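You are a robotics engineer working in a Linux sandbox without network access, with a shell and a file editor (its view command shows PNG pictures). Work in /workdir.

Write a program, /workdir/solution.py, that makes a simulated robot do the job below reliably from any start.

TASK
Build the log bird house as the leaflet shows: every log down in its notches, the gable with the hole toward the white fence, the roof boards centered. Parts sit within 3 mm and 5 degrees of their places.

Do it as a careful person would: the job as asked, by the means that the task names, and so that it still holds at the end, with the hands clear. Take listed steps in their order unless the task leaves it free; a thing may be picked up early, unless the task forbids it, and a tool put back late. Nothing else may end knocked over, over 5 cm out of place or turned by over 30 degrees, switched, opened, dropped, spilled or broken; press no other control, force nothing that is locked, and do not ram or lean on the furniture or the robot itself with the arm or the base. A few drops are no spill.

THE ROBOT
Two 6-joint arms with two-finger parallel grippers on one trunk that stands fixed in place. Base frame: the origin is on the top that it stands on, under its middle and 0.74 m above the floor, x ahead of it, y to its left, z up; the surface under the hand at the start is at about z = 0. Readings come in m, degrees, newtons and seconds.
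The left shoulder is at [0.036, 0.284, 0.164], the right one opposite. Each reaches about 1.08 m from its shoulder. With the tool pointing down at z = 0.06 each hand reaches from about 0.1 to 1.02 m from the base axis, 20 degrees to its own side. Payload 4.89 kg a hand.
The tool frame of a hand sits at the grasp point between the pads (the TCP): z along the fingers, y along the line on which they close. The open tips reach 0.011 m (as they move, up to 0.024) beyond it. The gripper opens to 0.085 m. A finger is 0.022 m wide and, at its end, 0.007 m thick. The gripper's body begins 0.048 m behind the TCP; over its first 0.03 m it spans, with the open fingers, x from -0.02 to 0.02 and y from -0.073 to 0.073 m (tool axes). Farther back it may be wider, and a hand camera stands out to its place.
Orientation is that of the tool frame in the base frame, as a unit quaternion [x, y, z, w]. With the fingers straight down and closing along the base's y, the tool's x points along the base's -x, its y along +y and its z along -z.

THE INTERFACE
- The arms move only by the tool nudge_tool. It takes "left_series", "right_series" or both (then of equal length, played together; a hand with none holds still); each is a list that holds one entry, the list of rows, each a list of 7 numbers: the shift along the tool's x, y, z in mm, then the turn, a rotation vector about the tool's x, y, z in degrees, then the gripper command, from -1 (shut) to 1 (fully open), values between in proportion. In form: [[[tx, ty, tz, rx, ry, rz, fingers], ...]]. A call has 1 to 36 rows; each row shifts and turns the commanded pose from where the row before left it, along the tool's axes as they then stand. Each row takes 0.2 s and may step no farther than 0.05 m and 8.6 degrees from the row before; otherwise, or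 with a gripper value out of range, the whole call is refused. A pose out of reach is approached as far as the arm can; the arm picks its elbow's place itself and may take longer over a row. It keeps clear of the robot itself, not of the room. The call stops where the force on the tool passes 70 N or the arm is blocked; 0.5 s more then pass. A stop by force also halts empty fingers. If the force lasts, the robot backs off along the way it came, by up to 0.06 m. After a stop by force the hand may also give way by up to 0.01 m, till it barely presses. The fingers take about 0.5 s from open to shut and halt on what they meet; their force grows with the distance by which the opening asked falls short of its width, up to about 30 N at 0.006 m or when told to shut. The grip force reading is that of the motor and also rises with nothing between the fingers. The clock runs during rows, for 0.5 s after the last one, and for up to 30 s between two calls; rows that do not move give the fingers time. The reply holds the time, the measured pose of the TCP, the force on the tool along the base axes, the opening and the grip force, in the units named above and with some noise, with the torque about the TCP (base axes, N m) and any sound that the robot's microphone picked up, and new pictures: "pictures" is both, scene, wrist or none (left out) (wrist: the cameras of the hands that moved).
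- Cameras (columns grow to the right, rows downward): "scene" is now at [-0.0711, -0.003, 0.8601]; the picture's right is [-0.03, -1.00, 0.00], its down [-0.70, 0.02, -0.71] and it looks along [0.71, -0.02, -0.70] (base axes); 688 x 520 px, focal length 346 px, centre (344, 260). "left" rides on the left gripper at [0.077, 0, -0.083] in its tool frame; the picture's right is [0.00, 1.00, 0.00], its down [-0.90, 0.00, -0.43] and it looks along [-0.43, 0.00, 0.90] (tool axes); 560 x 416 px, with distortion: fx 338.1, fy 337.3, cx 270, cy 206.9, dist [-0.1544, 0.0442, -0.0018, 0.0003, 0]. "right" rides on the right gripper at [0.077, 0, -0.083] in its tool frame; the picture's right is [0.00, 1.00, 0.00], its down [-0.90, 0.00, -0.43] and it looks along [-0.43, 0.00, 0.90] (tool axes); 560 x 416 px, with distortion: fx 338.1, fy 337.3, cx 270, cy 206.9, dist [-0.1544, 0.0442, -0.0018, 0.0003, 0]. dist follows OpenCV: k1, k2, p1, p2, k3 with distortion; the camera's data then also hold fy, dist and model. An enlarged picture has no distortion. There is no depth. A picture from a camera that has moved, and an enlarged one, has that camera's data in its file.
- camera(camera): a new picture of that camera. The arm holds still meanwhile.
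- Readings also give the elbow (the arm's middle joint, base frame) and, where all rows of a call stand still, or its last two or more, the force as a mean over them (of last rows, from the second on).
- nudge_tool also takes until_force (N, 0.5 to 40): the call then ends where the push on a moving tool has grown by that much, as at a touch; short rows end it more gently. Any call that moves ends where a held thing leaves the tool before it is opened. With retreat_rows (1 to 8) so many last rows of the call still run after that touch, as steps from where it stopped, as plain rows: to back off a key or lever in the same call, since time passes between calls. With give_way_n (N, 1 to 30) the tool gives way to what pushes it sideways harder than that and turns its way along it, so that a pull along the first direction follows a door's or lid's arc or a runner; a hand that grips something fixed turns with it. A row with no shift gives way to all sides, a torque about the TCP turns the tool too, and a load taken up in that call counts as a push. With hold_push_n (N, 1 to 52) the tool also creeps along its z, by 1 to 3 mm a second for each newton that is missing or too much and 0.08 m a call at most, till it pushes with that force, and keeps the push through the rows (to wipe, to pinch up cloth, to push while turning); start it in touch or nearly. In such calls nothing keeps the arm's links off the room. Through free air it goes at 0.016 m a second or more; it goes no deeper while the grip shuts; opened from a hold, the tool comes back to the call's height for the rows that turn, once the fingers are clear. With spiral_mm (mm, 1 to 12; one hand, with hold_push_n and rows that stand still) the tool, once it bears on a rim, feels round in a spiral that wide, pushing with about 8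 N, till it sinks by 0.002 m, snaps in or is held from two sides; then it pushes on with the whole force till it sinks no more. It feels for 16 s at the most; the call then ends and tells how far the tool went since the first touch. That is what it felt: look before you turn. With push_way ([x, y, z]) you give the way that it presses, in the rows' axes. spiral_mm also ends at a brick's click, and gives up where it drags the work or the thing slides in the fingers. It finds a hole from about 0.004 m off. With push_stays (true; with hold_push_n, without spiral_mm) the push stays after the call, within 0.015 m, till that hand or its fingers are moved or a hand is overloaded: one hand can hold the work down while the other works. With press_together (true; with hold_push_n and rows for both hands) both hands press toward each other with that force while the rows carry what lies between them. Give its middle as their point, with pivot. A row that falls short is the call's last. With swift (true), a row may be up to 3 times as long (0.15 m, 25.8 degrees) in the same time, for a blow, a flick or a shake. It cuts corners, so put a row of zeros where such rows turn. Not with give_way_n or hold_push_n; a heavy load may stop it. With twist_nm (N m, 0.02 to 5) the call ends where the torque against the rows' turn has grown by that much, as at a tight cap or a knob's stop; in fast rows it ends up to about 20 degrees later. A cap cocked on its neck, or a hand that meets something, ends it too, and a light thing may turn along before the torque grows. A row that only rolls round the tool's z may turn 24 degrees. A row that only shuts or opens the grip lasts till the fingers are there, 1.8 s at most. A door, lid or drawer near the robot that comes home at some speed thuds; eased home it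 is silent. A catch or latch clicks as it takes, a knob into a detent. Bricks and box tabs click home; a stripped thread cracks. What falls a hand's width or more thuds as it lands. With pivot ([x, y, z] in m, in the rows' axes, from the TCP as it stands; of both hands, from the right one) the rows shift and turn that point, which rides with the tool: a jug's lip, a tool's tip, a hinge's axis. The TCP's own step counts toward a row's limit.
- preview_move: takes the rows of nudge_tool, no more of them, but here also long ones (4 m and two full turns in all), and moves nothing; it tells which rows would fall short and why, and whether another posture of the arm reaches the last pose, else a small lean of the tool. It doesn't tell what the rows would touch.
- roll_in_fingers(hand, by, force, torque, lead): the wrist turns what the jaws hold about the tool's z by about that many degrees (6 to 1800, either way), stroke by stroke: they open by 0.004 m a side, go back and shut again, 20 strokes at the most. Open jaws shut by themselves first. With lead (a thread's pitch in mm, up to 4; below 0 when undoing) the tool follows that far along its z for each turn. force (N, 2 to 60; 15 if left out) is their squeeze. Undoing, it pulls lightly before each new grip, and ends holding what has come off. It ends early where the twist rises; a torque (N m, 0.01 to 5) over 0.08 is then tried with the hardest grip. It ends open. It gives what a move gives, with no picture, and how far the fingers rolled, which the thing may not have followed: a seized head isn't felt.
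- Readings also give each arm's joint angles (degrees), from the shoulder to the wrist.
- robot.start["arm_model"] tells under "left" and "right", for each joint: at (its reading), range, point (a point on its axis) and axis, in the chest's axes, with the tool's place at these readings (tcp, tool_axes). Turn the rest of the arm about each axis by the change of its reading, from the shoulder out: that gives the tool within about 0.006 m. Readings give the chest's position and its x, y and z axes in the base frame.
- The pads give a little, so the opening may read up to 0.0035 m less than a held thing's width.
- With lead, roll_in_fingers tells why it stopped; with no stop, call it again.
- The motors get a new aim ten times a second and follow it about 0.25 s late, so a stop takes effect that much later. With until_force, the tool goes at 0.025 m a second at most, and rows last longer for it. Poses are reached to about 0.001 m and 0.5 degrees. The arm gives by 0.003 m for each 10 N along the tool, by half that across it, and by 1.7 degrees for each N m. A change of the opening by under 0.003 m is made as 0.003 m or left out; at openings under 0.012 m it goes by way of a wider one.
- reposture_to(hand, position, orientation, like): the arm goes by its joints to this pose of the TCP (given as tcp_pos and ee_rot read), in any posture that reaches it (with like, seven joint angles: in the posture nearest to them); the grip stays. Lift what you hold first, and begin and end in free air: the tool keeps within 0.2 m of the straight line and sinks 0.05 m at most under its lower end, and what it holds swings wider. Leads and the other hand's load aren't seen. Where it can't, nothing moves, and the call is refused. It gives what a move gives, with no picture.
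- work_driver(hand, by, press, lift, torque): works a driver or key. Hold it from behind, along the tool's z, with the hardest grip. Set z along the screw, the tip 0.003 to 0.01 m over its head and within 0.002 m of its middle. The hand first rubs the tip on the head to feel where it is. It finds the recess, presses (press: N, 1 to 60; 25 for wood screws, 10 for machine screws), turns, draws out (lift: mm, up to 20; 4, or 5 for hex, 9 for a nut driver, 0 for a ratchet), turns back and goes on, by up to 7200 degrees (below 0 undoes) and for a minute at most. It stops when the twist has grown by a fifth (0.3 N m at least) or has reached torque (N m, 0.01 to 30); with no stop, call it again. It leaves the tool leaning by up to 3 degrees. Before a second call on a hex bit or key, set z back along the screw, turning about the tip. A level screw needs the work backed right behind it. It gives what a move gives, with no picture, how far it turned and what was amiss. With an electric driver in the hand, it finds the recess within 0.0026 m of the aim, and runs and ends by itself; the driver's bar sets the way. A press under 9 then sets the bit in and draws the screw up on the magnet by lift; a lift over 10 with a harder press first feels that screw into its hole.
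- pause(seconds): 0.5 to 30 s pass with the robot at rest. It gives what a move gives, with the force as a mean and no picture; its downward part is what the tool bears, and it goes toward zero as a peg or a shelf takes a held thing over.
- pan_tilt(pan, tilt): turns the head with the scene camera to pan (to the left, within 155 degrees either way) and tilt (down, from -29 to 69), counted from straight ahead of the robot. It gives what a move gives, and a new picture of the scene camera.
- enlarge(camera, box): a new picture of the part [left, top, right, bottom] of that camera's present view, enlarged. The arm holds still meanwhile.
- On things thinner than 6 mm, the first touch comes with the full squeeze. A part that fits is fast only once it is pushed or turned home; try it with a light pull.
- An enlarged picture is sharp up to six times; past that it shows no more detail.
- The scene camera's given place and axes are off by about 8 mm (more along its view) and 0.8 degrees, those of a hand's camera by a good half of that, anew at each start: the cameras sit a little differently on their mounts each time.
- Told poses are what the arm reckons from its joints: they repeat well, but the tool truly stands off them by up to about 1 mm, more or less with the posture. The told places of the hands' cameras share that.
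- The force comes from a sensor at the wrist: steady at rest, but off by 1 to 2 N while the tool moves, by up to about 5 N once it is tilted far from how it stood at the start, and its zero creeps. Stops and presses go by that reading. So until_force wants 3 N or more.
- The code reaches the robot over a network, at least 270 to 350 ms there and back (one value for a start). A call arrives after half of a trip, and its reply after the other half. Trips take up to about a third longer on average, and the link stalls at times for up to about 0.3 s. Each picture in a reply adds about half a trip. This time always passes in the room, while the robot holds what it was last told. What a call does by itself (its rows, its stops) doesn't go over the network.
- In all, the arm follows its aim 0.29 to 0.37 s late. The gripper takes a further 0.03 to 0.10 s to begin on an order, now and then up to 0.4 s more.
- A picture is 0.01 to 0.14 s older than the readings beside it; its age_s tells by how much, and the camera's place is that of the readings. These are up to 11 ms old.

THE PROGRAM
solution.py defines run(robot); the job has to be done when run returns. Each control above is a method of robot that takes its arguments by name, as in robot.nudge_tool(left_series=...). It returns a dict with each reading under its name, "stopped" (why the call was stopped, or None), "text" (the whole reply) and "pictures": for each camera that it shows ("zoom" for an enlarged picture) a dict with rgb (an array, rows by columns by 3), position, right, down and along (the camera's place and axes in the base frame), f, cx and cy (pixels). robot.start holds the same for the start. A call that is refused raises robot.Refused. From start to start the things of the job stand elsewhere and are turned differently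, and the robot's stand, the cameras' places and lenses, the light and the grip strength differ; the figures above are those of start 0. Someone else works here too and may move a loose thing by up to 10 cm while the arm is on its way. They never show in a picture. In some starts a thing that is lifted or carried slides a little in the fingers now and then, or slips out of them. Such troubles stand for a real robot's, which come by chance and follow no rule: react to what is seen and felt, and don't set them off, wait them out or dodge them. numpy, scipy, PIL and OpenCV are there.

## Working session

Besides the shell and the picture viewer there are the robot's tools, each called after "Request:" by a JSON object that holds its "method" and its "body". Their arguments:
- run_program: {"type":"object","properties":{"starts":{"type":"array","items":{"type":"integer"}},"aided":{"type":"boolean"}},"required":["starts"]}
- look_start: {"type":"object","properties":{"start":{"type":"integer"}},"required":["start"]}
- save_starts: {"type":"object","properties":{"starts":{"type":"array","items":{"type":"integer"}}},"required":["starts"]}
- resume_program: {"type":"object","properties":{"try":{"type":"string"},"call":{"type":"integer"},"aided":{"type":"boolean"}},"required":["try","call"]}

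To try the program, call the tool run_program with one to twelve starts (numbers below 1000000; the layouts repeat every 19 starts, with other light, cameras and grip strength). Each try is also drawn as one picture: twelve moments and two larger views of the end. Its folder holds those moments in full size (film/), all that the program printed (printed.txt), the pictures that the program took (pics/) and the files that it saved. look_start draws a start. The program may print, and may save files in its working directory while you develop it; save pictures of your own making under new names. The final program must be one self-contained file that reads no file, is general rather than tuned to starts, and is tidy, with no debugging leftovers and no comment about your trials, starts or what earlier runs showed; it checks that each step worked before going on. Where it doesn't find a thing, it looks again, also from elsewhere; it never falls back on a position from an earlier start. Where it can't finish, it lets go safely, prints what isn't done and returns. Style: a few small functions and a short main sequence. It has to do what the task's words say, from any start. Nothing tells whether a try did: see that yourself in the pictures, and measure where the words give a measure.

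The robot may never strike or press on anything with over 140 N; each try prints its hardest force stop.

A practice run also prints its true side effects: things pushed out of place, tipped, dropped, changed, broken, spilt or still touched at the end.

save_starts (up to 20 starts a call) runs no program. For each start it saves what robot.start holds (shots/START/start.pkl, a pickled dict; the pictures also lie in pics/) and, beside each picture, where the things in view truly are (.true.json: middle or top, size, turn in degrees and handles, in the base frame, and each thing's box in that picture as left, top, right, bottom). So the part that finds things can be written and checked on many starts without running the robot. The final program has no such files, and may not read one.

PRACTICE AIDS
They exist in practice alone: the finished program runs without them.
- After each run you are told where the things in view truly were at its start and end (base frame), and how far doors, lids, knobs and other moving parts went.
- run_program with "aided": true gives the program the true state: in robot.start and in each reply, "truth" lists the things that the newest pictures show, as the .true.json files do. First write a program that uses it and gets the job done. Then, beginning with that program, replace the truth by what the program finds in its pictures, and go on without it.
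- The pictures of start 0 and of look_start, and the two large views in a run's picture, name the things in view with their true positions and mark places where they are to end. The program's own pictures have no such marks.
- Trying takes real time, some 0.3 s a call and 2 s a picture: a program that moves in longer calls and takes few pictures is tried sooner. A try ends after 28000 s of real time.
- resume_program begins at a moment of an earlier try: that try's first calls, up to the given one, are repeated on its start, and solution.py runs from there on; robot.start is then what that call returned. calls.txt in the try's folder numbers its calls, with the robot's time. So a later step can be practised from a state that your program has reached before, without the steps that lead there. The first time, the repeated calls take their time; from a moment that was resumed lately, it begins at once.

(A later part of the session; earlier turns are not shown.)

```bash
cd /workdir; cat src/h_choose.py src/i_work.py src/j_main.py
```

```text
# ---------------------------------------------------------------- choosing what to do next

TAKE_SPARE, TAKE_RISE = 10, 0.065
PUT_SPARE, PUT_RISE = 5, 0.028
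MEET_SPARE, MEET_RISE = 14, 0.045
PARKING, DETOUR = 5, 14
PRESSES = np.array([pointing(0, 0, 0, yaw, tilt) @ shift(11 * MM, 0, -fingertip(0)) for yaw in range(-180, 180, 15) for tilt in (10, 20, 30, 40, 50)])


def put_costs(bench, arm, place, grasps, stands):
    """How cramped each grasp is at a place, for each of the part's turns."""
    costs = np.full((len(place.kind.turns), len(grasps)), np.inf)
    frames, upright = bench.floor @ place.release @ place.kind.turns, grasps.way[:, 2] > 0.98
    boxes = bench.boxes(arm, [part for part in bench.loose if part.perched], stands=stands)
    costs[:, upright] = cramp(arm.side, frames[:, None], grasps[upright], boxes, PUT_SPARE, PUT_RISE)
    return costs


def prospects(bench, arm, place, stands):
    """The cost of each grasp for a place: to put the part in with it, or to take a detour to a better grasp."""
    grasps = place.kind.grasps
    return np.minimum(put_costs(bench, arm, place, grasps, stands).min(0) + grasps.cost, DETOUR + 0.3 * grasps.cost)


def choose_grasp(bench, offers):
    """The cost and the best among offers of (costs of the grasps, the stands' parking, arm, part).

    The best is given as the parking, the arm, the part, its frame in the fingers, and the grasp.
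    """
    bound, choice = np.inf, None
    for costs, stands, arm, part in sorted(offers, key=lambda offer: offer[0].min()):
        kind, count = part.kind, len(costs)
        angles = (0, -8, 8, -15, 15) if kind.is_round else (0,)
        leans = np.array([flip @ turn('x', angle) for angle in angles for flip in kind.turns])
        frames, boxes = part.pose @ leans, bench.boxes(arm, [part], stands=stands)
        costs = costs + np.repeat(np.abs(angles) / 2, len(kind.turns))[:, None]
        tools = frames[:, None] @ kind.grasps.tool
        for missed in part.tried:
            costs += 8 * (np.linalg.norm((tools - missed)[..., :3, 2:] * (0.08, 1), axis=(2, 3)) < 0.018)
        costs[tools[..., 2, 2] > -0.45] = np.inf
        bound, best = cheapest(costs.ravel(), lambda i: cramp(
            arm.side, frames[i // count], kind.grasps[i % count], boxes, TAKE_SPARE, TAKE_RISE), bound)
        if best is not None:
            choice = stands, arm, part, leans[best // count], kind.grasps[best % count]
    return bound, choice


def choose_part(bench, places, hemmed):
    """The easiest start on one of the places. Parts that lie on other things or will be hemmed in go first."""
    offers = []
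    for arm, stands in itertools.product(bench.arms, bench.parkings()):
        later = {place: prospects(bench, arm, place, stands) + PARKING * (stands is not bench.stands) for place in places}
        for part in bench.loose:
            fitting = [later[place] for place in places if part.fits(place)]
            if fitting and len(part.tried) < 3 + 2 * part.perched:
                haste = 40 if part.perched else 3 * min(hemmed.get(part, 0), 10)
                offers.append((np.min(fitting, 0) + part.penalty - haste, stands, arm, part))
    print('  cost %.1f' % choose_grasp(bench, offers)[0])  #D
    return choose_grasp(bench, offers)[1]


def choose_drag(bench, part, gain=-np.inf):
    """The parking, the arm, the tool's pose on an end of a part, and a shift that gains reach and room for it; or None."""
    def badness(point, room):
        return max(np.hypot(*(abs(point) - (0.06, 0.42, 0))[:2]) + point[0], 1.55) - 4 * min(room, 0.025)

    shape, options = part.kind.shape, []
    along, around = shape.edges[:, 0, 0], apply(part.pose, shape.edges[:, 0])
    others = boxes_of(bench.rail + bench.bodies([part], bench.stands + bench.homes) + LEAFLET_LANE)
    for end, heading, length in itertools.product((1, -1), range(-90, 91, 15), (0.04, 0.08, 0.12, 0.16, 0.2)):
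        point = around[abs(along - 0.8 * end * along.max()) < 6 * MM].mean(0)
        point[2] = around[np.linalg.norm((around - point)[:, :2], axis=1) < 0.032, 2].max()
        way = (level(part.pose) @ turn('z', heading))[:3, 0] * end * length
        rooms = shape_clearance(shape, np.array([shift(*way * share) @ part.pose for share in np.linspace(0, 1, 11)]), others)
        free = rooms.min() > min(3 * MM, rooms[0] - MM) and rooms[-1] > 3 * MM and way[0] < max(5 * MM, 0.92 - part.pose[0, 3])
        if free and badness(point, rooms[0]) - badness(point + way, rooms[-1]) > gain:
            options.append((badness(point + way, rooms[-1]) + 0.2 * length, point, shift(*way)))
    for _, point, move in sorted(options, key=lambda option: option[0]):
        touches = shift(*point) @ PRESSES
        for stands, arm in itertools.product(bench.parkings(), bench.arms):
            boxes = bench.boxes(arm, [part], stands=stands)
            room = np.min([np.minimum(arm_clearance(arm.side, poses, boxes), shape_clearance(fingers(0), poses, boxes))
                           for rise in (0, TAKE_RISE) for share in (0, 0.5, 1) for poses in [shift(*move[:3, 3] * share + UP * rise) @ touches]], 0)
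            if room.max() > 4 * MM:
                return stands, arm, touches[room.argmax()], move
    return None


def any_grasp(bench, part, parking=PARKING):
    """The cost and the choice of the easiest way to take a part at all."""
    return choose_grasp(bench, [(part.kind.grasps.cost + parking * (stands is not bench.stands), stands, arm, part)
                                for arm, stands in itertools.product(bench.arms, bench.parkings())])


def hemmed_in(bench):
    """For the parts next to the floor, how hard they will be to take once the house stands."""
    later = copy.copy(bench)
    later.built, later.loose = bench.built + bench.open_places(), []
    near = [part for part in bench.loose if clearance(part.spine[None], boxes_of(moved(bench.floor, FLOOR)), 1) < 0.1]
    return {part: any_grasp(later, part, 0)[0] for part in near if not part.perched}


def held_grasp(arm):
    """The grasp that an arm has on its part, as a list of one."""
    tool = inv(arm.hold)
    return np.rec.array([(tool, unit(-tool[:3, 2] * (0, 1, 1)), round(arm.width / MM), 0)], GRASP)


def choose_place(bench, arm, places):
    """The place, the farther one if there is a choice, and the turn with which an arm can put its part in; or None."""
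    shoulder = np.array([0.06, 0.42 * SIDES[arm.side]])
    for place in sorted(filter(arm.part.fits, places), key=lambda place: -np.linalg.norm((bench.floor @ place.pose)[:2, 3] - shoulder)):
        costs = put_costs(bench, arm, place, held_grasp(arm), bench.stands)[:, 0]
        if np.isfinite(costs.min()):
            return place, place.kind.turns[costs.argmin()]
    return None


def meetings(left, right):
    """Frames for a part that the hands meet at, low ones first; left and right are the tools' poses on the part."""
    wrists = [apply(tool, -WRIST * UP) for tool in (left, right)]
    y = unit(wrists[0] - wrists[1])
    x = unit(np.cross(y, -left[:3, 2] - right[:3, 2]))
    middle = shift(*(left[:3, 3] + right[:3, 3]) / 2)
    middle[:3, :3] = np.column_stack([x, y, np.cross(x, y)])
    return [shift(x, 0, z) @ turn('y', tilt) @ inv(middle) for z in (0.12, 0.2, 0.3) for x in (0.62, 0.7) for tilt in (0, -25, 25)]


def choose_meeting(bench, giver, places):
    """The frame at which the other hand takes a part over, the part's turn in that hand, and its grasp."""
    taker, kind, held = bench.other(giver), giver.part.kind, inv(giver.hold)
    later = np.min([prospects(bench, taker, place, bench.stands) for place in places if giver.part.fits(place)], 0)
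    around = boxes_of(TABLE + bench.rail + bench.bodies())
    hand = hand_boxes(held, giver.width + MEET_SPARE * MM) + [capsule_box(*apply(held, np.outer((-0.125, -0.28), UP)), 0.04)]
    for index in np.argsort(np.tile(later, len(kind.turns)), kind='stable'):
        flip, grasp = kind.turns[index // len(later)], kind.grasps[index % len(later)]
        tools = np.array([flip @ grasp.tool @ shift(z=-back) for back in (0, MEET_RISE)])
        if grasp.way[2] < 0.98 or min(shape_clearance(shape, tools, hand).min() - need
                                      for shape, need in ((fingers(grasp.width + MEET_SPARE), 7 * MM), (PALM, 12 * MM))) < 0:
            continue
        for frame in meetings(*(held, tools[0])[::SIDES[giver.side]]):
            giving = frame @ np.array([held, held @ shift(z=-MEET_RISE)])
            if giver.room(giving, around).min() > 0.01 and taker.room(frame @ tools, around).min() > 0.01 and \
                    arm_clearance(taker.side, frame @ tools, arm_boxes(giver.side, giving[0], giver.width)).min() > 0:
                print('  meeting cost %.1f' % later[index % len(later)])  #D
                return frame, flip, grasp
    raise Trouble(f'the hands find no way to pass the {kind.name}')


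def choose_spot(bench, arm):
    """A frame on the bare table at which an arm can set its part down; best one from which it can go straight to its place."""
    kind, grasp = arm.part.kind, held_grasp(arm)
    rest = kind.rest(45 * round(np.arctan2(*grasp.way[0, 1:]) / (45 * DEG)))
    grid = itertools.product(np.arange(0.62, 0.92, 0.03), np.arange(-0.56, 0.45, 0.04), range(0, 360, 30))
    frames = np.array([shift(x, y) @ turn('z', yaw) @ rest for x, y, yaw in grid])
    costs = np.linalg.norm(frames[:, :2, 3] - arm.pose[:2, 3], axis=1) / 0.2 + frames[:, 0, 3] / 0.1
    things = boxes_of(bench.rail + bench.bodies(stands=bench.stands + bench.homes) + LEAFLET_LANE)
    things += [(back, half, 0.04) for back, half, _ in boxes_of(moved(bench.floor, FLOOR))]
    room = shape_clearance(kind.shape, frames, things)
    costs += np.where(room > 0.008, 20 * (1 - room / 0.025).clip(0), np.inf)
    place = next(filter(arm.part.fits, bench.open_places()))
    options = [(prospects(bench, taker, place, stands) + PARKING * (stands is not bench.stands), taker, stands)
               for taker, stands in itertools.product(bench.arms, bench.parkings())]
    later, taker, stands = min(options, key=lambda option: option[0].min())
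    now, then = bench.boxes(arm, stands=bench.stands), bench.boxes(taker, stands=stands)

    def further(batch):
        again = cramp(taker.side, frames[batch, None] @ kind.turns, kind.grasps[[later.argmin()]], then, TAKE_SPARE, TAKE_RISE)
        return cramp(arm.side, shift(z=5 * MM) @ frames[batch], grasp, now, TAKE_SPARE, TAKE_RISE) + again.min(1).clip(None, DETOUR)

    best = cheapest(costs, further)[1]
    if best is None:
        raise Trouble(f'there is no free spot for the {kind.name}')
    return frames[best]


# ---------------------------------------------------------------- taking, passing and placing

ROLLED_WIDTHS = {0: 0.02, 45: 0.0224, 90: 0.0216, 135: 0.0224}
FEELING = [shift(x * MM, y * MM) for x, y in ((0, 0), (0, 0), (1.3, 0), (-1.3, 0), (0, 0.9), (0, -0.9))]


def close_on(arm, grasp, tool):
    """Moves the open fingers in and shuts them. Where they don't get the part, they go back."""
    start, opening = arm.pose, arm.asked
    blocked = arm.follow(tool, pace=0.3, until_force=6)
    if not blocked:
        arm.grip(0)
    print('    width %.1f' % (arm.width / MM), blocked)  #D
    if blocked or abs(arm.width - grasp.width * MM) > 3.5 * MM:
        arm.grip(opening)
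        arm.follow(start, pace=0.5)
        raise Trouble(f'the {arm.side} hand missed its part')


def likely_holds(arm, pinch, fresh):
    """Guesses at the held part's pose about the pinch, each with its spread and a handicap.

    The part may have slid down or pivoted, and seldom along itself; in a fresh hold it may also be rolled, or held far along.
    """
    kind, expected = arm.part.kind, inv(pinch) @ arm.pose @ arm.hold
    slides = np.arange((-7 if fresh else 3) * MM, max(4 * MM, -apply(expected, kind.corners)[:, 2].min()), 5 * MM)
    rolls = [roll for roll, width in ROLLED_WIDTHS.items() if abs(arm.width - width) < 1.3 * MM and fresh and kind.is_round]
    lengthwise = [(along, 9, abs(along) / 8) for along in range(-72, 73, 18)] if fresh else [(0, 0.6, 0), (0, 9, 18)]
    for (along, play, handicap), roll in itertools.product(lengthwise, rolls or [0]):
        pose = expected @ shift(along * MM) @ turn('x', roll)
        yield pose, (play, 1.5, 0.5, 0.1, 0.15, 1), handicap
        for slide, pivot in itertools.product(slides, (0.15, 14)):
            yield shift(z=slide) @ pose, (play, 1.5, 2.5, 0.1, pivot, 1), handicap + 6 + pivot / 4


def see_hold(arm, fresh=False):
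    """Measures how the part sits in the fingers, and returns the view."""
    view = arm.look()
    if not arm.part:
        raise Trouble(f'the part slipped out of the {arm.side} hand')
    kind = arm.part.kind
    tilt = np.arcsin(arm.hold[2, 0] * np.sign(arm.hold[0, 0])) / DEG
    pinch, options = arm.pose @ shift(z=fingertip(arm.width)) @ turn('y', -tilt), []
    for pose, spread, handicap in likely_holds(arm, pinch, fresh):
        fit = Fit([view], [(kind.shape, pose)], pinch, spread)
        options.append((fit.support - handicap, fit, inv(arm.pose) @ fit.pose @ pose))
    _, fit, hold = max(options, key=lambda option: option[0])
    print('    held %.2f w %.1f' % (fit.match, arm.width / MM), untwist(inv(arm.hold) @ hold) / STEP_UNITS, np.sort([o[0] for o in options])[::-1][:4].round())  #D
    note('held', view, [fit])  #D
    if fit.match < (0.45 if fresh else 0.3):
        raise Trouble(f'the {kind.name} is not seen in the fingers as it should be')
    arm.hold = hold
    return view


def approach(bench, arm, part, tool):
    """Brings the tool to a pose that is given in a part's frame, and measures how the part lies if it shows from there."""
    part.penalty += 2
    bench.take_turn(arm)
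    bench.travel(arm, part.pose @ tool)
    part.pose = find_again([arm.look()], part, bench.bodies([part]))
    if part.pose is None:
        bench.loose.remove(part)
        raise Trouble(f'the {part.kind.name} is not where it was')
    arm.follow(part.pose @ tool)


def take(bench, arm, part, lean, grasp):
    """Grips a part and lifts it."""
    print('  take', arm.side, part.kind.name, xyyaw(part.pose), descr(part.kind, grasp), 'lean %d' % np.degrees(np.arcsin(lean[2, 1])))  #D
    above = lean @ shift(*grasp.way * TAKE_RISE) @ grasp.tool
    arm.asked = (grasp.width + TAKE_SPARE) * MM
    approach(bench, arm, part, above)
    part.tried.append(part.pose @ lean @ grasp.tool)
    close_on(arm, grasp, part.tried[-1])
    bench.loose.remove(part)
    arm.part, arm.hold = part, inv(grasp.tool)
    arm.follow(shift(z=TAKE_RISE) @ arm.pose if part.perched else part.pose @ above, pace=0.5)
    see_hold(arm, fresh=True)


def drag(bench, part, stands, arm, touch, move):
    """Presses the fingertips on a part that can't be gripped where it lies, and draws it nearer."""
    print('  drag', arm.side, part.kind.name, xyyaw(part.pose), move[:3, 3] / MM, touch[:3, 2])  #D
    bench.park(stands)
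    bench.clear_hands()
    rise, arm.asked = shift(z=TAKE_RISE), 0
    touch = inv(part.pose) @ touch
    approach(bench, arm, part, inv(part.pose) @ rise @ part.pose @ touch)
    blocked = arm.follow(shift(z=6 * MM) @ part.pose @ touch, pace=0.3, until_force=6)
    if not blocked and arm.follow(shift(z=-7 * MM) @ part.pose @ touch, pace=0.05, until_force=3):
        pressing = shift(z=-1.2 * MM) @ arm.pose
        print('    touch', (inv(part.pose @ touch) @ arm.pose)[:3, 3] / MM, arm.force)  #D
        arm.follow(pressing, move @ pressing, pace=0.3)
        print('    dragged', arm.force)  #D
    arm.follow(rise @ arm.pose, pace=0.5)
    bench.take_stock([part.pose[:3, 3] + move[:3, 3] / 2])


def hand_over(bench, giver, places):
    """Passes a part that is held on its side to the other hand, which takes it upright."""
    taker = bench.other(giver)
    frame, flip, grasp = choose_meeting(bench, giver, places)
    print('  hand over', giver.side, frame[:3, 3], descr(giver.part.kind, grasp))  #D
    back = shift(z=-MEET_RISE)
    bench.take_turn(giver)
    bench.travel(giver, frame @ inv(giver.hold))
    see_hold(giver)
    tool = giver.pose @ giver.hold @ flip @ grasp.tool
    taker.asked = (grasp.width + MEET_SPARE) * MM
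    bench.travel(taker, tool @ back)
    close_on(taker, grasp, tool)
    giver.grip(giver.width + MEET_SPARE * MM)
    taker.part, taker.hold, giver.part = giver.part, inv(grasp.tool), None
    giver.follow(giver.pose @ back, pace=0.5)
    bench.take_turn(taker)
    see_hold(taker, fresh=True)
    return taker


def see_house(bench, view, others):
    """Measures where the house stands, as this view has it."""
    fit = Fit([view], bench.house(), level(bench.floor), (5, 5, 0.7, 0.15, 0.15, 2), others)
    print('    house %.2f' % fit.match, xyyaw(fit.pose), (untwist(inv(level(fit.pose)) @ fit.pose) / STEP_UNITS)[2:5])  #D
    note('house', view, [fit])  #D
    if fit.match < 0.35:
        raise Trouble('the house is not seen where it should be')
    bench.floor = fit.pose


def put(bench, arm, place, flip):
    """Lowers the held part into its place, by sight and then by touch, and lets go of it."""
    def tools(*heights):
        return [bench.floor @ place.above(height * MM) @ aside @ flip @ inv(arm.hold) for height in heights]

    print('  put', arm.side, place.name, (place.pose[:3, 3] / MM).round())  #D
    aside = shift()
    bench.take_turn(arm)
    bench.travel(arm, *tools(PUT_RISE / MM))
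    for aside in FEELING:
        for _ in range(4):
            see_house(bench, see_hold(arm), [(place.kind.shape, arm.pose @ arm.hold)])
            if max(gap(arm.pose, *tools(16)) / np.array([2 * MM, 1])) < 1:
                break
            arm.follow(*tools(16), pace=0.15)
        jammed = arm.play(tools(16, 16, *np.linspace(14.5, 2.5, 9)), until_force=4)
        print('    down', jammed, 'short %.1f' % (untwist(inv(bench.floor @ place.release) @ arm.measured @ arm.hold)[2] / MM), arm.force)  #D
        if not jammed:
            break
        arm.follow(*tools(16), pace=0.15)
    else:
        raise Trouble(f'the {place.name} does not go down')
    arm.play(tools(1.2, 0))
    print('    home short %.1f' % (untwist(inv(bench.floor @ place.release) @ arm.measured @ arm.hold)[2] / MM), arm.force)  #D
    arm.grip(arm.width + PUT_SPARE * MM)
    arm.part = None
    arm.follow(bench.floor @ place.release @ shift(z=PUT_RISE) @ flip @ inv(arm.hold), pace=0.3)
    view = arm.look()
    see_house(bench, view, [(place.kind.shape, bench.floor @ place.pose)])
    bench.built.append(place)
    if not bench.sits([view], place):
        bench.review(bench.find_house())


def lay_down(arm, tool):
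    """Lowers the held part toward a pose of the tool till it touches, and lets go of it."""
    arm.follow(tool, pace=0.3, until_force=5)
    arm.grip(arm.width + TAKE_SPARE * MM)
    arm.part = None
    arm.follow(shift(z=TAKE_RISE) @ arm.pose, pace=0.5)


def set_down(bench, arm):
    """Lays the held part on a free spot of the table, and returns that spot."""
    frame = choose_spot(bench, arm)
    print('  set down', xyyaw(frame))  #D
    bench.take_turn(arm)
    bench.travel(arm, shift(z=TAKE_RISE) @ frame @ inv(arm.hold))
    lay_down(arm, frame @ inv(arm.hold))
    return frame[:3, 3]


def clear_way(bench, hemmed, places):
    """Moves a part that the house would hem in before its turn comes. Tells whether it did."""
    for part in (part for part, cost in hemmed.items() if cost > 6 and bench.clearings < 8):
        print('  near', part.kind.name, xyyaw(part.pose), round(hemmed[part], 1))  #D
        choice = any_grasp(bench, part)[1]
        pull = None if choice else choose_drag(bench, part, 0.015)
        if pull:
            bench.clearings += 1
            drag(bench, part, *pull)
            return True
        if choice and not part.kind.is_round and part.kind is not places[0].kind:
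            bench.clearings += 1
            bench.park(choice[0])
            take(bench, *choice[1:])
            bench.take_stock([set_down(bench, choice[1])])
            return True
    return False


def draw_out(bench, places):
    """Drags a part for one of the places, as none can be gripped."""
    parts = sorted((part for part in bench.loose if any(map(part.fits, places))), key=lambda part: part.penalty)
    for part in parts:
        pull = choose_drag(bench, part)
        if pull:
            return drag(bench, part, *pull)
    raise Trouble(f'no {places[0].kind.name} ' + ('can be reached' if parts else 'is found'))


def fill(bench):
    """Brings a part to its place in the leaflet's next step, or to where it is easier to take. Tells whether there was one."""
    places = next(filter(None, ([place for place in step if place not in bench.built] for step in STEPS)), None)
    if not places:
        bench.review(bench.find_house())
        return False
    print(places[0].name, 'call', ROBOT._n)  #D
    dump(bench, 'state%d.pkl' % ROBOT._n)  #D
    hemmed = hemmed_in(bench)
    if clear_way(bench, hemmed, places):
        return True
    choice = choose_part(bench, places, hemmed)
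    if choice is None:
        draw_out(bench, places)
        return True
    stands, arm, *choice = choice
    bench.park(stands)
    take(bench, arm, *choice)
    if held_grasp(arm).way[0, 2] < 0.98:
        arm = hand_over(bench, arm, places)
    choice = choose_place(bench, arm, places)
    if choice:
        put(bench, arm, *choice)
    else:
        bench.take_stock([set_down(bench, arm)])
    return True


# ---------------------------------------------------------------- the job

def survey(bench):
    bench.find_stands()
    bench.find_floor()
    bench.set_cameras()
    bench.find_stands()
    bench.homes = list(bench.stands)
    bench.take_stock([])
    dump(bench)  #D


def empty_hands(bench):
    """Sets down what the hands still hold, and returns the spots."""
    return [set_down(bench, arm) for arm in bench.arms if arm.part]


def recover(bench):
    """Looks the house and the table over after a mishap."""
    spots = [arm.pose[:3, 3] for arm in bench.arms if gap(arm.pose, arm.rest)[0] > 0.02 and not arm.part]
    views = bench.find_house()
    bench.take_stock(spots + empty_hands(bench))
    bench.review(views)


def persist(bench, job, remedy):
    """Repeats a job while it has something left to do and the house keeps growing; a mishap calls for the remedy."""
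    upset, tries = False, collections.Counter()
    while tries[len(bench.built)] < 12:
        tries[len(bench.built)] += 1
        try:
            if upset:
                remedy(bench)
            upset = False
            if not job(bench):
                return
        except Trouble as trouble:
            print(f'Looking again: {trouble}.')
            upset = True
    raise Trouble('too many tries have failed')


def build(bench):
    persist(bench, survey, Bench.clear_hands)
    persist(bench, fill, recover)


def let_go(bench):
    for arm in bench.arms:
        if arm.part:
            lay_down(arm, shift(z=-arm.pose[2, 3]) @ arm.pose)


def put_stands_back(bench):
    bench.park(bench.homes)


def run(robot):
    bench = Bench(robot)
    for stage in (build, empty_hands, let_go, put_stands_back, Bench.clear_hands):
        try:
            stage(bench)
        except (Trouble, robot.Refused) as trouble:
            print(f'Stopped: {trouble}.')
    missing = [place.name for place in bench.open_places()]
    print('Not done: ' + ', '.join(missing) + '.' if missing else 'The bird house is built.')
```

```bash
cd /workdir; cat src/b_vision.py src/e_plan.py; cat dev/t_ring2.py
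```

```text
# ---------------------------------------------------------------- pictures

FAINT = 0.05
GLARE = 2.8  # an edge seems to lie toward its dark side, by so many pixels for each step in log brightness per pixel
TONES = np.array([[0.25, 0.25, 0.25], [1, 0, -1], [-0.7, 1.4, -0.7]], np.float32).T


class View:
    """A picture with its camera; screens are the (shape, pose) of what stands before the lens."""

    def __init__(self, picture, mount=np.eye(4), offset=np.zeros(3)):
        self.told = shift(*(picture['position'] + offset))
        axes = np.column_stack([picture['right'], picture['down'], picture['along']])
        self.told[:3, :3] = Rotation.from_matrix(axes).as_matrix()
        self.pose = self.told @ mount
        self.focal = np.array([picture['f'], picture.get('fy', picture['f'])])
        self.centre = np.array([picture['cx'], picture['cy']])
        self.dist = picture.get('dist', np.zeros(5))
        self.rgb = cv2.GaussianBlur(picture['rgb'].astype(np.float32), (0, 0), 0.7)
        self.screens = []

    def project(self, points):
        local = apply(inv(self.pose), points)
        x, y = np.moveaxis(local[..., :2] / np.maximum(local[..., 2:], MM), -1, 0).clip(-1.5, 1.5)
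        k1, k2, p1, p2 = self.dist[:4]
        r2 = x * x + y * y
        grow = 1 + k1 * r2 + k2 * r2 * r2
        bent = np.stack([x * grow + 2 * p1 * x * y + p2 * (r2 + 2 * x * x),
                         y * grow + p1 * (r2 + 2 * y * y) + 2 * p2 * x * y], -1)
        return bent * self.focal + self.centre

    def cells(self, points):
        """The rows and columns of the pixels that show the points."""
        columns, rows = np.moveaxis(self.project(points).round().astype(int).clip(0, np.array(self.rgb.shape[1::-1]) - 1), -1, 0)
        return rows, columns

    def colours(self, pixels):
        return cv2.remap(self.rgb, pixels.astype(np.float32), None, cv2.INTER_LINEAR, borderMode=cv2.BORDER_REPLICATE)

    def shows(self, points, others=()):
        """Which points lie in the picture and behind nothing."""
        pixels = self.project(points)
        seen = ((pixels > 3) & (pixels < np.array(self.rgb.shape[1::-1]) - 4)).all(-1)
        for shape, pose in self.screens + list(others):
            back = inv(pose)
            seen[seen] = shape.cover(apply(back, points[seen]), apply(back, self.pose[:3, 3])) <= 0
        return seen


class Outline:
    """The outline that bodies (shape, pose within the frame) have in a view, and the contrast across it."""

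    def __init__(self, view, bodies, frame, others, reach):
        self.view, self.reach = view, reach
        placed = moved(frame, bodies)
        edges = edges_of(placed)
        facing = np.einsum('nij,nj->ni', edges[:, 2:], unit(view.pose[:3, 3] - edges[:, 0]))
        edges = edges[(facing.min(1) < 0) & (facing.max(1) > 0)]
        outward = unit(edges[:, 2] + edges[:, 3])
        seen = view.shows(edges[:, 0], placed + list(others))
        points, along, outward = edges[seen, 0], edges[seen, 1], outward[seen]
        self.points = apply(inv(frame), points)
        self.pixels = view.project(points)
        normals = unit((view.project(points + along * MM) - self.pixels)[:, ::-1] * (1, -1) + 1e-9)
        self.normals = normals * np.sign(((view.project(points + outward * MM) - self.pixels) * normals).sum(1, keepdims=True))
        self.slopes = np.stack([self.offsets(frame @ twist(step)) for step in np.eye(6) * 1e-4], 1) / 1e-4
        self.contrast, self.brightness = self.measure() if len(points) else np.zeros((2, 0, 4 * reach + 1))

    def offsets(self, frame):
        """How far the outline moves outward, in pixels, with the bodies at another frame."""
        return ((self.view.project(apply(frame, self.points)) - self.pixels) * self.normals).sum(1)

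    def measure(self):
        steps = np.arange(-2 * self.reach - 1, 2 * self.reach + 2) / 2
        rgb = self.view.colours(self.pixels[:, None] + self.normals[:, None] * steps[:, None])
        tones = (rgb[:, 2:] - rgb[:, :-2]) @ TONES
        brightness = cv2.blur(rgb.mean(-1), (13, 1))[:, 1:-1] + 25
        return np.linalg.norm(tones, axis=-1) / brightness, brightness

    def nearest_edges(self, within):
        """For each point the offset to the clearest edge nearby, and how clear that is (0 to 1)."""
        c, rows = self.contrast, np.arange(len(self.contrast))
        steps = np.arange(1 - 2 * self.reach, 2 * self.reach) / 2
        peaks = c[:, 1:-1] * (c[:, 1:-1] >= c[:, :-2]) * (c[:, 1:-1] > c[:, 2:])
        best = (peaks * np.exp(-(steps / within) ** 2) * (abs(steps) <= 1.5 * within)).argmax(1)
        a, b, d = (c[rows, best + k] for k in range(3))
        offset = steps[best] + 0.25 * (a - d) / np.minimum(a - 2 * b + d, -1e-9)
        offset += GLARE * np.log(self.brightness[rows, best + 2] / self.brightness[rows, best])
        strength = peaks[rows, best] * (abs(steps[best]) <= 1.5 * within)
        return np.where(strength > 0, offset, 0), strength ** 2 / (strength ** 2 + FAINT ** 2)


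def scan(outlines, spread):
    """The step, among a grid over the three widest freedoms, that gathers the most contrast."""
    slopes = np.concatenate([o.slopes for o in outlines])
    contrast = np.concatenate([o.contrast for o in outlines]).astype(np.float32)
    keep = slice(None, None, 1 + len(slopes) // 700)
    slopes, contrast = slopes[keep], (contrast / (contrast + 3 * FAINT))[keep]
    travel = np.percentile(abs(slopes), 98, axis=0) * spread
    wide = np.argsort(-travel)[:3]
    halves = np.clip(np.ceil(travel[wide] / 1.5), 1, 9).astype(int)
    steps = np.zeros((np.prod(2 * halves + 1), 6))
    steps[:, wide] = list(itertools.product(*[np.linspace(-1, 1, 2 * h + 1) for h in halves])) * spread[wide]
    coarse = (travel[wide] / halves).max()
    contrast = cv2.dilate(contrast, np.ones((1, 2 * int(coarse / 1.5) + 1), np.uint8))
    columns = ((steps @ slopes.T) * 2 + contrast.shape[1] / 2).astype(np.int32).clip(0, contrast.shape[1] - 1)
    best = steps[contrast[np.arange(len(slopes)), columns].sum(1).argmax()]
    narrower = spread.copy()
    narrower[wide] *= np.minimum(1, 2 / halves)
    return best, narrower, coarse


class Fit:
    """The frame, within spread (mm and degrees along its own axes) of a guess, that lays bodies on the pictures' edges.

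    match is the share of their outline that has an edge under it; support counts the points that have one against those that don't.
    """

    def __init__(self, views, bodies, guess, spread, others=()):
        spread = np.array(spread) * STEP_UNITS
        self.pose, self.match, self.support, self.outlines = guess, 0.0, -np.inf, []
        left, coarse = spread, np.inf
        while coarse > 1.6:
            outlines = [Outline(v, bodies, self.pose, others, 60 if coarse > 4 else 16) for v in views]
            if sum(len(o.points) for o in outlines) < 20:
                return
            step, left, coarse = scan(outlines, left)
            self.pose = self.pose @ twist(step)
        for within in (2.5, 1.8, 1.2, 1.2):
            self.outlines = [Outline(v, bodies, self.pose, others, 5) for v in views]
            self.settle(within, untwist(inv(guess) @ self.pose), spread)

    def settle(self, within, strayed, spread):
        slopes = np.concatenate([o.slopes for o in self.outlines])
        offsets, clear = np.concatenate([o.nearest_edges(within) for o in self.outlines], 1)
        step = np.zeros(6)
        for _ in range(4):
            weights = clear / (1 + ((offsets - slopes @ step) / (within / 2)) ** 2)
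            normal = slopes.T @ (slopes * weights[:, None]) / 2 + np.diag(spread ** -2.0)
            step = np.linalg.solve(normal, slopes.T @ (weights * offsets) / 2 - strayed / spread ** 2)
        self.pose = self.pose @ twist(step)
        self.covariance = inv(normal)
        hits = clear * (abs(offsets - slopes @ step) < 1)
        self.match = hits.sum() / max(len(offsets), 20)
        self.support = (hits - 0.5).sum()


def calibrate(views, frame):
    """How the camera truly sits on its mount, and the floor's frame, from views of the floor."""
    usual = np.r_[(4.5, 4.5, 4.5, 0.45, 0.45, 0.45) * STEP_UNITS, (50, 50, 0.7, 0.2, 0.2, 10) * STEP_UNITS]
    x = np.zeros(12)

    def misses(x):
        floor = frame @ twist(x[6:])
        return np.r_[x / usual, np.ravel([weigh @ untwist(inv(told @ twist(x[:6]) @ seen) @ floor) for told, seen, weigh in sightings])]

    for spread in (20, 8, 4):
        sightings = []
        for view in views:
            view.pose = view.told @ twist(x[:6])
            fit = Fit([view], FLOOR, frame @ twist(x[6:]), spread * np.array([1, 1, 0.6, 0.06, 0.06, 0.15]))
            if fit.match > 0.45:
                noise = 4 * fit.covariance + np.diag(((0.5, 0.5, 0.5, 0.15, 0.15, 0.1) * STEP_UNITS) ** 2)
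                sightings.append((view.told, inv(view.pose) @ fit.pose, inv(np.linalg.cholesky(noise))))
        x = least_squares(misses, x, loss='soft_l1', x_scale=usual).x
        print('calibration', len(sightings), abs(misses(x)[12:]).reshape(-1, 6).max(1), x / np.tile(STEP_UNITS, 2))  #D
    if (abs(misses(x)[12:]).reshape(-1, 6).max(1) < 3).sum() < max(4, len(views) - 1):
        raise Trouble('the views of the floor do not agree')
    return twist(x[:6]), level(frame @ twist(x[6:]))


# ---------------------------------------------------------------- parts, their places and the ways to hold them

TILTS = 0, -8, 8, -16, 16, -25, 25, -35, 35, -45, 45, -55, 55
GRASP = np.dtype([('tool', float, (4, 4)), ('way', float, 3), ('width', int), ('cost', float)])


class Kind:
    """What the parts of one kind share: a shape, the turns that leave it the same, its rests on a table, and grasps.

    A hold is (roll about x, width, height of the line that the tool aims at, how far below it the tips reach,
    offsets along x, cost), in degrees and mm. Each is tried with the tool tilted about its closing line.
    Grasps from which the camera sees the mark count as better. A round part follows fingers that lean,
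    and how it is rolled shows only from close by.
    """

    def __init__(self, name, shape, tint, turns, mark, holds, is_round=False):
        self.name, self.shape, self.tint, self.is_round = name, shape, tint, is_round
        self.rolls = (0, 90, 45, 135) if is_round else (0,)
        self.turns = np.array([shift()] + [turn(axis, 180) for axis in turns])
        self.corners = np.concatenate(shape.solids)
        self.spine = np.linspace(-0.95, 0.95, 9)[:, None] * (self.corners[:, 0].max(), 0, 0) + UP * (self.corners[:, 2].min() + 4.5 * MM)
        self.rests = [self.rest(roll) for roll in sorted({hold[0] for hold in holds}, key=abs)]
        grasps = []
        for roll, width, height, reach, offsets, cost in holds:
            for offset, tilt in itertools.product(offsets, TILTS):
                beyond = (reach - 11 * np.sin(abs(tilt) * DEG)) / np.cos(tilt * DEG)
                tool = shift(offset * MM, 0, height * MM) @ turn('x', roll) @ turn('y', tilt) @ DOWN
                tool = tool @ shift(z=beyond * MM - fingertip(width * MM))
                _, y, z = apply(inv(tool @ LENS), np.array(mark) * MM)
                awkward = (tilt / 25) ** 2 + (offset / 30) ** 2 + max(-tilt / 12, 0) ** 2 + 3 * (abs(y) > 0.55 * z)
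                grasps.append((tool, turn('x', roll)[:3, 2], width, cost + awkward))
        grasps = np.rec.array(grasps, GRASP)
        self.grasps = grasps[shape_clearance(PALM, grasps.tool, boxes_of([(shape, shift())])) > 5 * MM]

    def rest(self, roll):
        """The pose in which it lies on the table, rolled by so many degrees."""
        return shift(z=-apply(turn('x', roll), self.corners)[:, 2].min()) @ turn('x', roll)

    def lying(self, pose):
        """The nearest pose in which it lies on the table."""
        rest = max(self.rests, key=lambda rest: rest[2, :3] @ pose[2, :3])
        return level(pose @ inv(rest)) @ rest


def log_kind(name, shape, notch):
    offsets = [o for o in (0, -10, 10, -20, 20, -30, 30, -42, 42) if abs(o) < notch - 12] + [-notch - 20, notch + 20]
    holds = [(0, 20, 0, reach, offsets, cost) for reach, cost in ((8.3, 0), (5.3, 1), (2.5, 3))]
    return Kind(name, shape, 'wood', 'xyz', (10 - notch, 0, 8), holds, is_round=True)


SHORT_LOG, LONG_LOG = log_kind('short log', SHORT, 45), log_kind('long log', LONG, 60)
GABLE_END = Kind('gable', GABLE, 'wood', 'z', (-76, 0, 15),
                 [(0, 20, 30, 10, (0, -12, 12, -24, 24, -36, 36), 0), (90, 60, 30, 5, (-11, 11), 0), (-90, 60, 30, 5, (-11, 11), 0)])
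ROOF_BOARD = Kind('roof board', BOARD, 'green', 'xyz', (-90, 0, 4),
                  [(0, 38, 0, 1.5, (0, -10, 10, -20, 20, -30, 30, -45, 45, -60, 60), 0)])
KINDS = SHORT_LOG, LONG_LOG, GABLE_END, ROOF_BOARD


class Part:
    """A loose part. A perched one may lie on other things; hole tells for a gable whether it is the one with the hole."""

    def __init__(self, kind, pose, match, perched=False):
        self.kind, self.pose, self.match, self.perched = kind, pose, match, perched
        self.hole, self.ring, self.penalty, self.tried = None, None, 0, []

    @property
    def body(self):
        return self.kind.shape, self.pose

    @property
    def spine(self):
        return apply(self.pose, self.kind.spine)

    def fits(self, place):
        return self.kind is place.kind and self.hole == place.hole

    def matches(self, other):
        return other.kind is self.kind and min(np.linalg.norm(self.spine - spine, axis=1).max() for spine in (other.spine, other.spine[::-1])) < 0.03

    def runs_into(self, bodies):
        return clearance(self.spine[None], boxes_of(bodies))[0] < 2 * MM

    def might_be(self, other):
        """Whether two notes can tell of one and the same part."""
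        return self.kind.tint == other.kind.tint and abs(self.pose[:3, 0] @ other.pose[:3, 0]) > 0.9 and self.runs_into([other.body])


class Place:
    """Where a part belongs on the floor; the fingers let go of it at release, and it comes down to there with a slant."""

    def __init__(self, name, kind, pose, release=shift(), slant=0.0, hole=None):
        self.name, self.kind, self.pose, self.release, self.slant, self.hole = name, kind, pose, pose @ release, slant, hole

    def above(self, height):
        return self.release @ shift(0, self.slant * min(height, 8 * MM), height)

    def holds(self, pose):
        """Whether a part at a pose on the floor sits in this place."""
        spines = apply_each(pose @ self.kind.turns, self.kind.spine)
        return np.linalg.norm(spines - apply(self.pose, self.kind.spine), axis=2).max(1).min() < 3 * MM


def leaflet_steps():
    """The places, step by step as on the leaflet."""
    steps = []
    for layer in range(3):
        z = (33 + 22 * layer) * MM
        steps.append([Place(f'short log in layer {layer + 1}', SHORT_LOG, shift(x * MM, 0, z) @ turn('z', 90)) for x in (60, -60)])
        steps.append([Place(f'long log in layer {layer + 1}', LONG_LOG, shift(0, y * MM, z + 11 * MM)) for y in (45, -45)])
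    top = shift(z=88 * MM)
    steps.append([Place(name, GABLE_END, top @ shift(x * MM) @ turn('z', 90), hole=x > 0)
                  for name, x in (('gable with the hole', 60), ('plain gable', -60))])
    steps.append([Place('ridge log', LONG_LOG, top @ shift(z=(RIDGE_SEAT + 5.5) * MM))])
    slopes = [top @ turn('z', side) @ shift(0, -EAVE[0] * MM, EAVE[1] * MM) @ turn('x', PITCH) for side in (0, 180)]
    steps.append([Place('lower roof board', ROOF_BOARD, s @ shift(0, 19 * MM, 4.5 * MM), shift(0, 1.2 * MM, 0.3 * MM), 0.5) for s in slopes])
    steps.append([Place('upper roof board', ROOF_BOARD, s @ shift(0, 57 * MM, 4.5 * MM), shift(0, 6.5 * MM, 7.5 * MM)) for s in slopes])
    return steps


STEPS = leaflet_steps()


def cramp(side, frames, grasps, boxes, spare, rise):
    """A cost for how cramped grasps of parts at frames are, with fingers that open by spare and rise; inf where they won't do."""
    tools, ways = frames @ grasps.tool, (frames[..., :3, :3] @ grasps.way[..., None])[..., 0]
    widths = np.broadcast_to(grasps.width, ways.shape[:-1])
    room = np.where(tools[..., 2, 2] < -0.45, PLENTY, -1.0)
    for width, distance in itertools.product(set(widths.flat), (0, rise / 2, rise)):
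        left = (room > 0) & (widths == width)
        poses = tools[left]
        poses[:, :3, 3] += ways[left] * distance
        tips = np.where(links(side, poses)[1] > 0, PLENTY, -1.0)
        tips[tips > 0] = shape_clearance(fingers(width + spare), poses[tips > 0], boxes) - 0.8 * MM
        room[left] = np.minimum(room[left], tips * 8)
        if (tips > 0).any():
            left &= room > 0
            room[left] = np.minimum(room[left], arm_clearance(side, poses[tips > 0], boxes))
    return np.where(room > 0, 2 * (1 - room / 0.015).clip(0) ** 2, np.inf)


def cheapest(costs, further, bound=np.inf):
    """The least sum, if under a bound, of the costs and of further ones that are slow to work out, and its index."""
    order, best = np.argsort(costs), None
    for first in range(0, len(order), 80):
        batch = order[first:first + 80]
        batch = batch[costs[batch] < bound]
        if not len(batch):
            break
        totals = costs[batch] + further(batch)
        if totals.min() < bound:
            bound, best = totals.min(), batch[totals.argmin()]
    return bound, best
import pickle,numpy as np
R=pickle.load(open('/workdir/v/ring1.pkl','rb'))+pickle.load(open('/workdir/v/ring2.pkl','rb')); print(len(R))
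for name in ('entrance gable','plain gable'):
    for lo,hi in((0,.15),(.15,.3),(.3,.4),(.4,.5),(.5,.6),(.6,.7),(.7,1)):
        X=sorted((round(float(r[6]),2),r[0][9:]) for r in R if r[2]==name and lo<=r[4]<hi and r[3]<0.33)
        print(name,lo,hi,len(X),X[:4],'...',X[-4:])
```

```bash
cd /workdir; cat dev/t_ring.py; python3 dev/t_ring2.py; cat dev/dry.py | head -120; cat dev/dryall.sh
```

```text
# ring contrast against viewing angle, for every survey picture that shows a gable's face
exec(open('/workdir/dev/roof.py').read().split('for run in sys.argv')[0])
import pickle
out=[]
for run in sys.argv[2:]:
    n=int(run.split('start')[1]); fs=sorted(glob.glob(f'/workdir/runs/{run}/pics/*_[lr]*.png'),key=lambda f:int(f.split('/')[-1].split('_')[0]))
    G=[(t['name'],shift(*t['centre'][:2])@turn('z',t['yaw'])) for t in truth(n) if 'gable' in t['name']]
    for f in fs[20:34]:
        v=view(f)
        for name,g in G:
            mid=apply(g,np.array([0,0,0.03])); d=np.linalg.norm(v.pose[:3,3]-mid); c=abs(unit(v.pose[:3,3]-mid)@g[:3,1])
            if d<0.42 and unit(mid-v.pose[:3,3])@v.pose[:3,2]>0.95:
                fit=Fit([v],[(GABLE,shift())],g,(10,10,4,1.5,1,3))
                if fit.match>0.5: out.append((run,f,name,d,c,fit.match,ring_contrast(v,fit.pose),fit.pose))
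pickle.dump(out,open(sys.argv[1],'wb'))
166
entrance gable 0 0.15 1 [(0.12, '5717')] ... [(0.12, '5717')]
entrance gable 0.15 0.3 3 [(0.19, '207'), (0.27, '1005'), (0.6, '3817')] ... [(0.19, '207'), (0.27, '1005'), (0.6, '3817')]
entrance gable 0.3 0.4 5 [(0.58, '5721'), (0.6, '5702'), (0.72, '990'), (0.76, '192')] ... [(0.6, '5702'), (0.72, '990'), (0.76, '192'), (0.82, '3802')]
entrance gable 0.4 0.5 1 [(0.51, '198')] ... [(0.51, '198')]
entrance gable 0.5 0.6 18 [(0.35, '5701'), (0.44, '5708'), (0.47, '204'), (0.49, '3807')] ... [(0.77, '997'), (0.78, '5713'), (0.85, '3813'), (0.86, '3809')]
entrance gable 0.6 0.7 7 [(0.35, '5710'), (0.36, '998'), (0.45, '5719'), (0.46, '190')] ... [(0.46, '190'), (0.48, '3800'), (0.49, '988'), (0.53, '5700')]
entrance gable 0.7 1 36 [(0.48, '5722'), (0.53, '3811'), (0.55, '5703'), (0.62, '3803')] ... [(1.63, '5705'), (1.78, '5723'), (1.83, '5704'), (1.91, '3804')]
plain gable 0 0.15 3 [(0.08, '3813'), (0.25, '204'), (0.27, '5714')] ... [(0.08, '3813'), (0.25, '204'), (0.27, '5714')]
plain gable 0.15 0.3 3 [(0.08, '5713'), (0.09, '1001'), (0.1, '3813')] ... [(0.08, '5713'), (0.09, '1001'), (0.1, '3813')]
plain gable 0.3 0.4 0 [] ... []
plain gable 0.4 0.5 2 [(0.13, '5705'), (0.13, '993')] ... [(0.13, '5705'), (0.13, '993')]
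plain gable 0.5 0.6 25 [(0.08, '207'), (0.09, '208'), (0.1, '5707'), (0.11, '204')] ... [(0.16, '3802'), (0.17, '5709'), (0.18, '988'), (0.19, '997')]
plain gable 0.6 0.7 9 [(0.14, '205'), (0.14, '3811'), (0.14, '5708'), (0.14, '5712')] ... [(0.16, '1000'), (0.16, '202'), (0.16, '5711'), (0.17, '201')]
plain gable 0.7 1 23 [(0.09, '3804'), (0.11, '5704'), (0.11, '993'), (0.12, '5706')] ... [(0.19, '5722'), (0.2, '191'), (0.22, '3803'), (0.26, '3803')]
# kinematic dry run of the planner: python3 dev/dry.py [-v] layouts...
import sys; sys.path.insert(0,'/workdir/dev')
from lib import *
import json, types, builtins
exec(source('j'))
exec('def xyyaw'+open('/workdir/dev/hook.py').read().split('def xyyaw')[1].split('_notes')[0])
def truth(n): return json.load(open(f'/workdir/shots/{n%19}/pics/000_scene.true.json'))['things']
def floor_of(n):
    fl=truth(n)[0]; return shift(*fl['centre'][:2])@turn('z',fl['yaw']-90)@shift(-0.0175)
CB={0:.031,1:.04,2:.03,3:.03,4:-.02,5:.027,6:.03,7:.045,8:.097,9:-.017,10:-.09,11:-.08}
LF={0:(563,58,-171.5),1:(554,-58,176),2:(572,69,174),3:(554,-60,180),4:(554,-45,174),5:(566,-62,176),6:(539,68,177),7:(541,113,180),8:(557,42,-175),9:(563,-14,-177),10:(563,-120,-178),11:(555,-40,-177)}
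BOARDS=pickle.load(open('/workdir/dev/boards.pkl','rb'))
V='-v' in sys.argv; LOG=[]
def print(*a):
    t=' '.join(map(str,a)); LOG.append(t)
    if V and not t.startswith(('    ','stand opt')): builtins.print(t)
note=dump=lambda *a:None
ROBOT=types.SimpleNamespace(_n=0); ROWS=[0]
def play(self,poses,**o):
    if len(poses): self.pose=self.measured=poses[-1]
    ROWS[0]+=len(poses)+5; self.force=0
    if self.asked>0: self.width=self.asked
    elif not self.part and not getattr(self,'got',0): self.width=0
Arm.play=play
def grip(self,opening):
    self.asked=opening; self.got=opening==0; self.width=opening or 0.003
Arm.grip=grip
Arm.look=lambda self: None
class Fit:
    def __init__(s,views,bodies,guess,*a): s.pose=guess; s.match=1; s.support=10; s.outlines=[1]
stands_out=lambda *a: True
def close_on(arm,grasp,tool):
    arm.follow(tool); arm.asked=0; arm.width=grasp.width*MM; arm.got=1
see_hold=lambda arm,fresh=False: None
see_house=lambda *a: None
Bench.sits=lambda *a: True
Bench.find_house=lambda self: [v for v in self.views_around(apply(self.floor, UP * 0.05))]
Arm.look=lambda self: types.SimpleNamespace(screens=[])
def find_stands(self):
    for arm in self.arms: self.travel(arm,arm.rest)
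Bench.find_stands=find_stands
_set_down=set_down
def set_down(bench,arm):
    part=arm.part; keep=[]
    global choose_spot
    cs=choose_spot
    def wrap(*a): keep.append(cs(*a)); return keep[0]
    choose_spot=wrap
    try: r=_set_down(bench,arm)
    finally: choose_spot=cs
    part.pose=keep[0]; part.penalty=0; part.tried=[]; bench.loose.append(part); return r
_drag=drag
def drag(bench,part,*pull):
    _drag(bench,part,*pull); part.pose=pull[3]@part.pose; part.penalty=0; part.tried=[]
Bench.take_stock=lambda self,spots: None
def make(n):
    st=pickle.load(open(f'/workdir/shots/{n}/start.pkl','rb'))
    b=Bench(types.SimpleNamespace(start=st)); b.floor=floor_of(n)
    lf=LF.get(n,(555,0,180)); b.stands=[shift(.066,CB.get(n,0.03)),shift(lf[0]*MM,lf[1]*MM)@turn('z',lf[2])]; b.homes=list(b.stands)
    b.rail=moved(shift(0,-0.62),RAIL)
    for t in truth(n)[1:]:
        k=SHORT_LOG if 'short' in t['name'] else LONG_LOG if 'long' in t['name'] else GABLE_END
        p=Part(k,shift(*t['centre'][:2])@turn('z',t['yaw'])@k.rests[0],1); b.loose.append(p)
        if k is GABLE_END: p.hole='entrance' in t['name']
    for x,y,yaw in BOARDS[n]:
        g=[shift((x+dx)*MM,(y+dy)*MM)@turn('z',yaw+da)@ROOF_BOARD.rests[0] for dx in (0,-10,10,-20,20) for dy in (0,-6,6,-12,12) for da in (0,-3,3)][:1 if x>1000 else None]
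        c=shape_clearance(BOARD,np.array(g),boxes_of(b.bodies()))
        b.loose.append(Part(ROOF_BOARD,g[np.argmax(c.clip(None,0.018))],1))
    for a in b.arms: a.pose=a.measured=a.rest
    return b
if __name__=='__main__':
  for n in [int(a) for a in sys.argv[1:] if a!='-v']:
    b=make(n); LOG.clear(); ROWS[0]=0; t0=time.time(); end='ok'
    try:
        persist(b,fill,recover)
        empty_hands(b); put_stands_back(b); b.clear_hands()
    except Trouble as e: end='FAIL '+str(e)
    costs=[float(l.split()[1]) for l in LOG if l.startswith('  cost')]
    builtins.print(n,end,'built',len(b.built),'carries',sum(l.startswith('stand opt') for l in LOG),'setdowns',sum('set down' in l for l in LOG),'handovers',sum('hand over' in l for l in LOG),
      'drags',sum(l.startswith('  drag') for l in LOG),'leans',sum(l.startswith('  take') and not l.endswith('lean 0') for l in LOG),'rows %ds'%(ROWS[0]*.2),'cpu %ds'%(time.time()-t0),'near',sorted({l.split()[1][0]+l.split()[-1] for l in LOG if l.startswith('  near')}),'costs',np.round(costs).astype(int),set(l for l in LOG if l.startswith('Looking')),flush=True)
#!/bin/bash
export OMP_NUM_THREADS=1
python3 dev/dry.py 0 2 4 6 8 10 12 14 16 18 > v/dry_a.txt 2>&1 &
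python3 dev/dry.py 1 3 5 7 9 11 13 15 17 > v/dry_b.txt 2>&1
wait; sort -n v/dry_a.txt v/dry_b.txt
```

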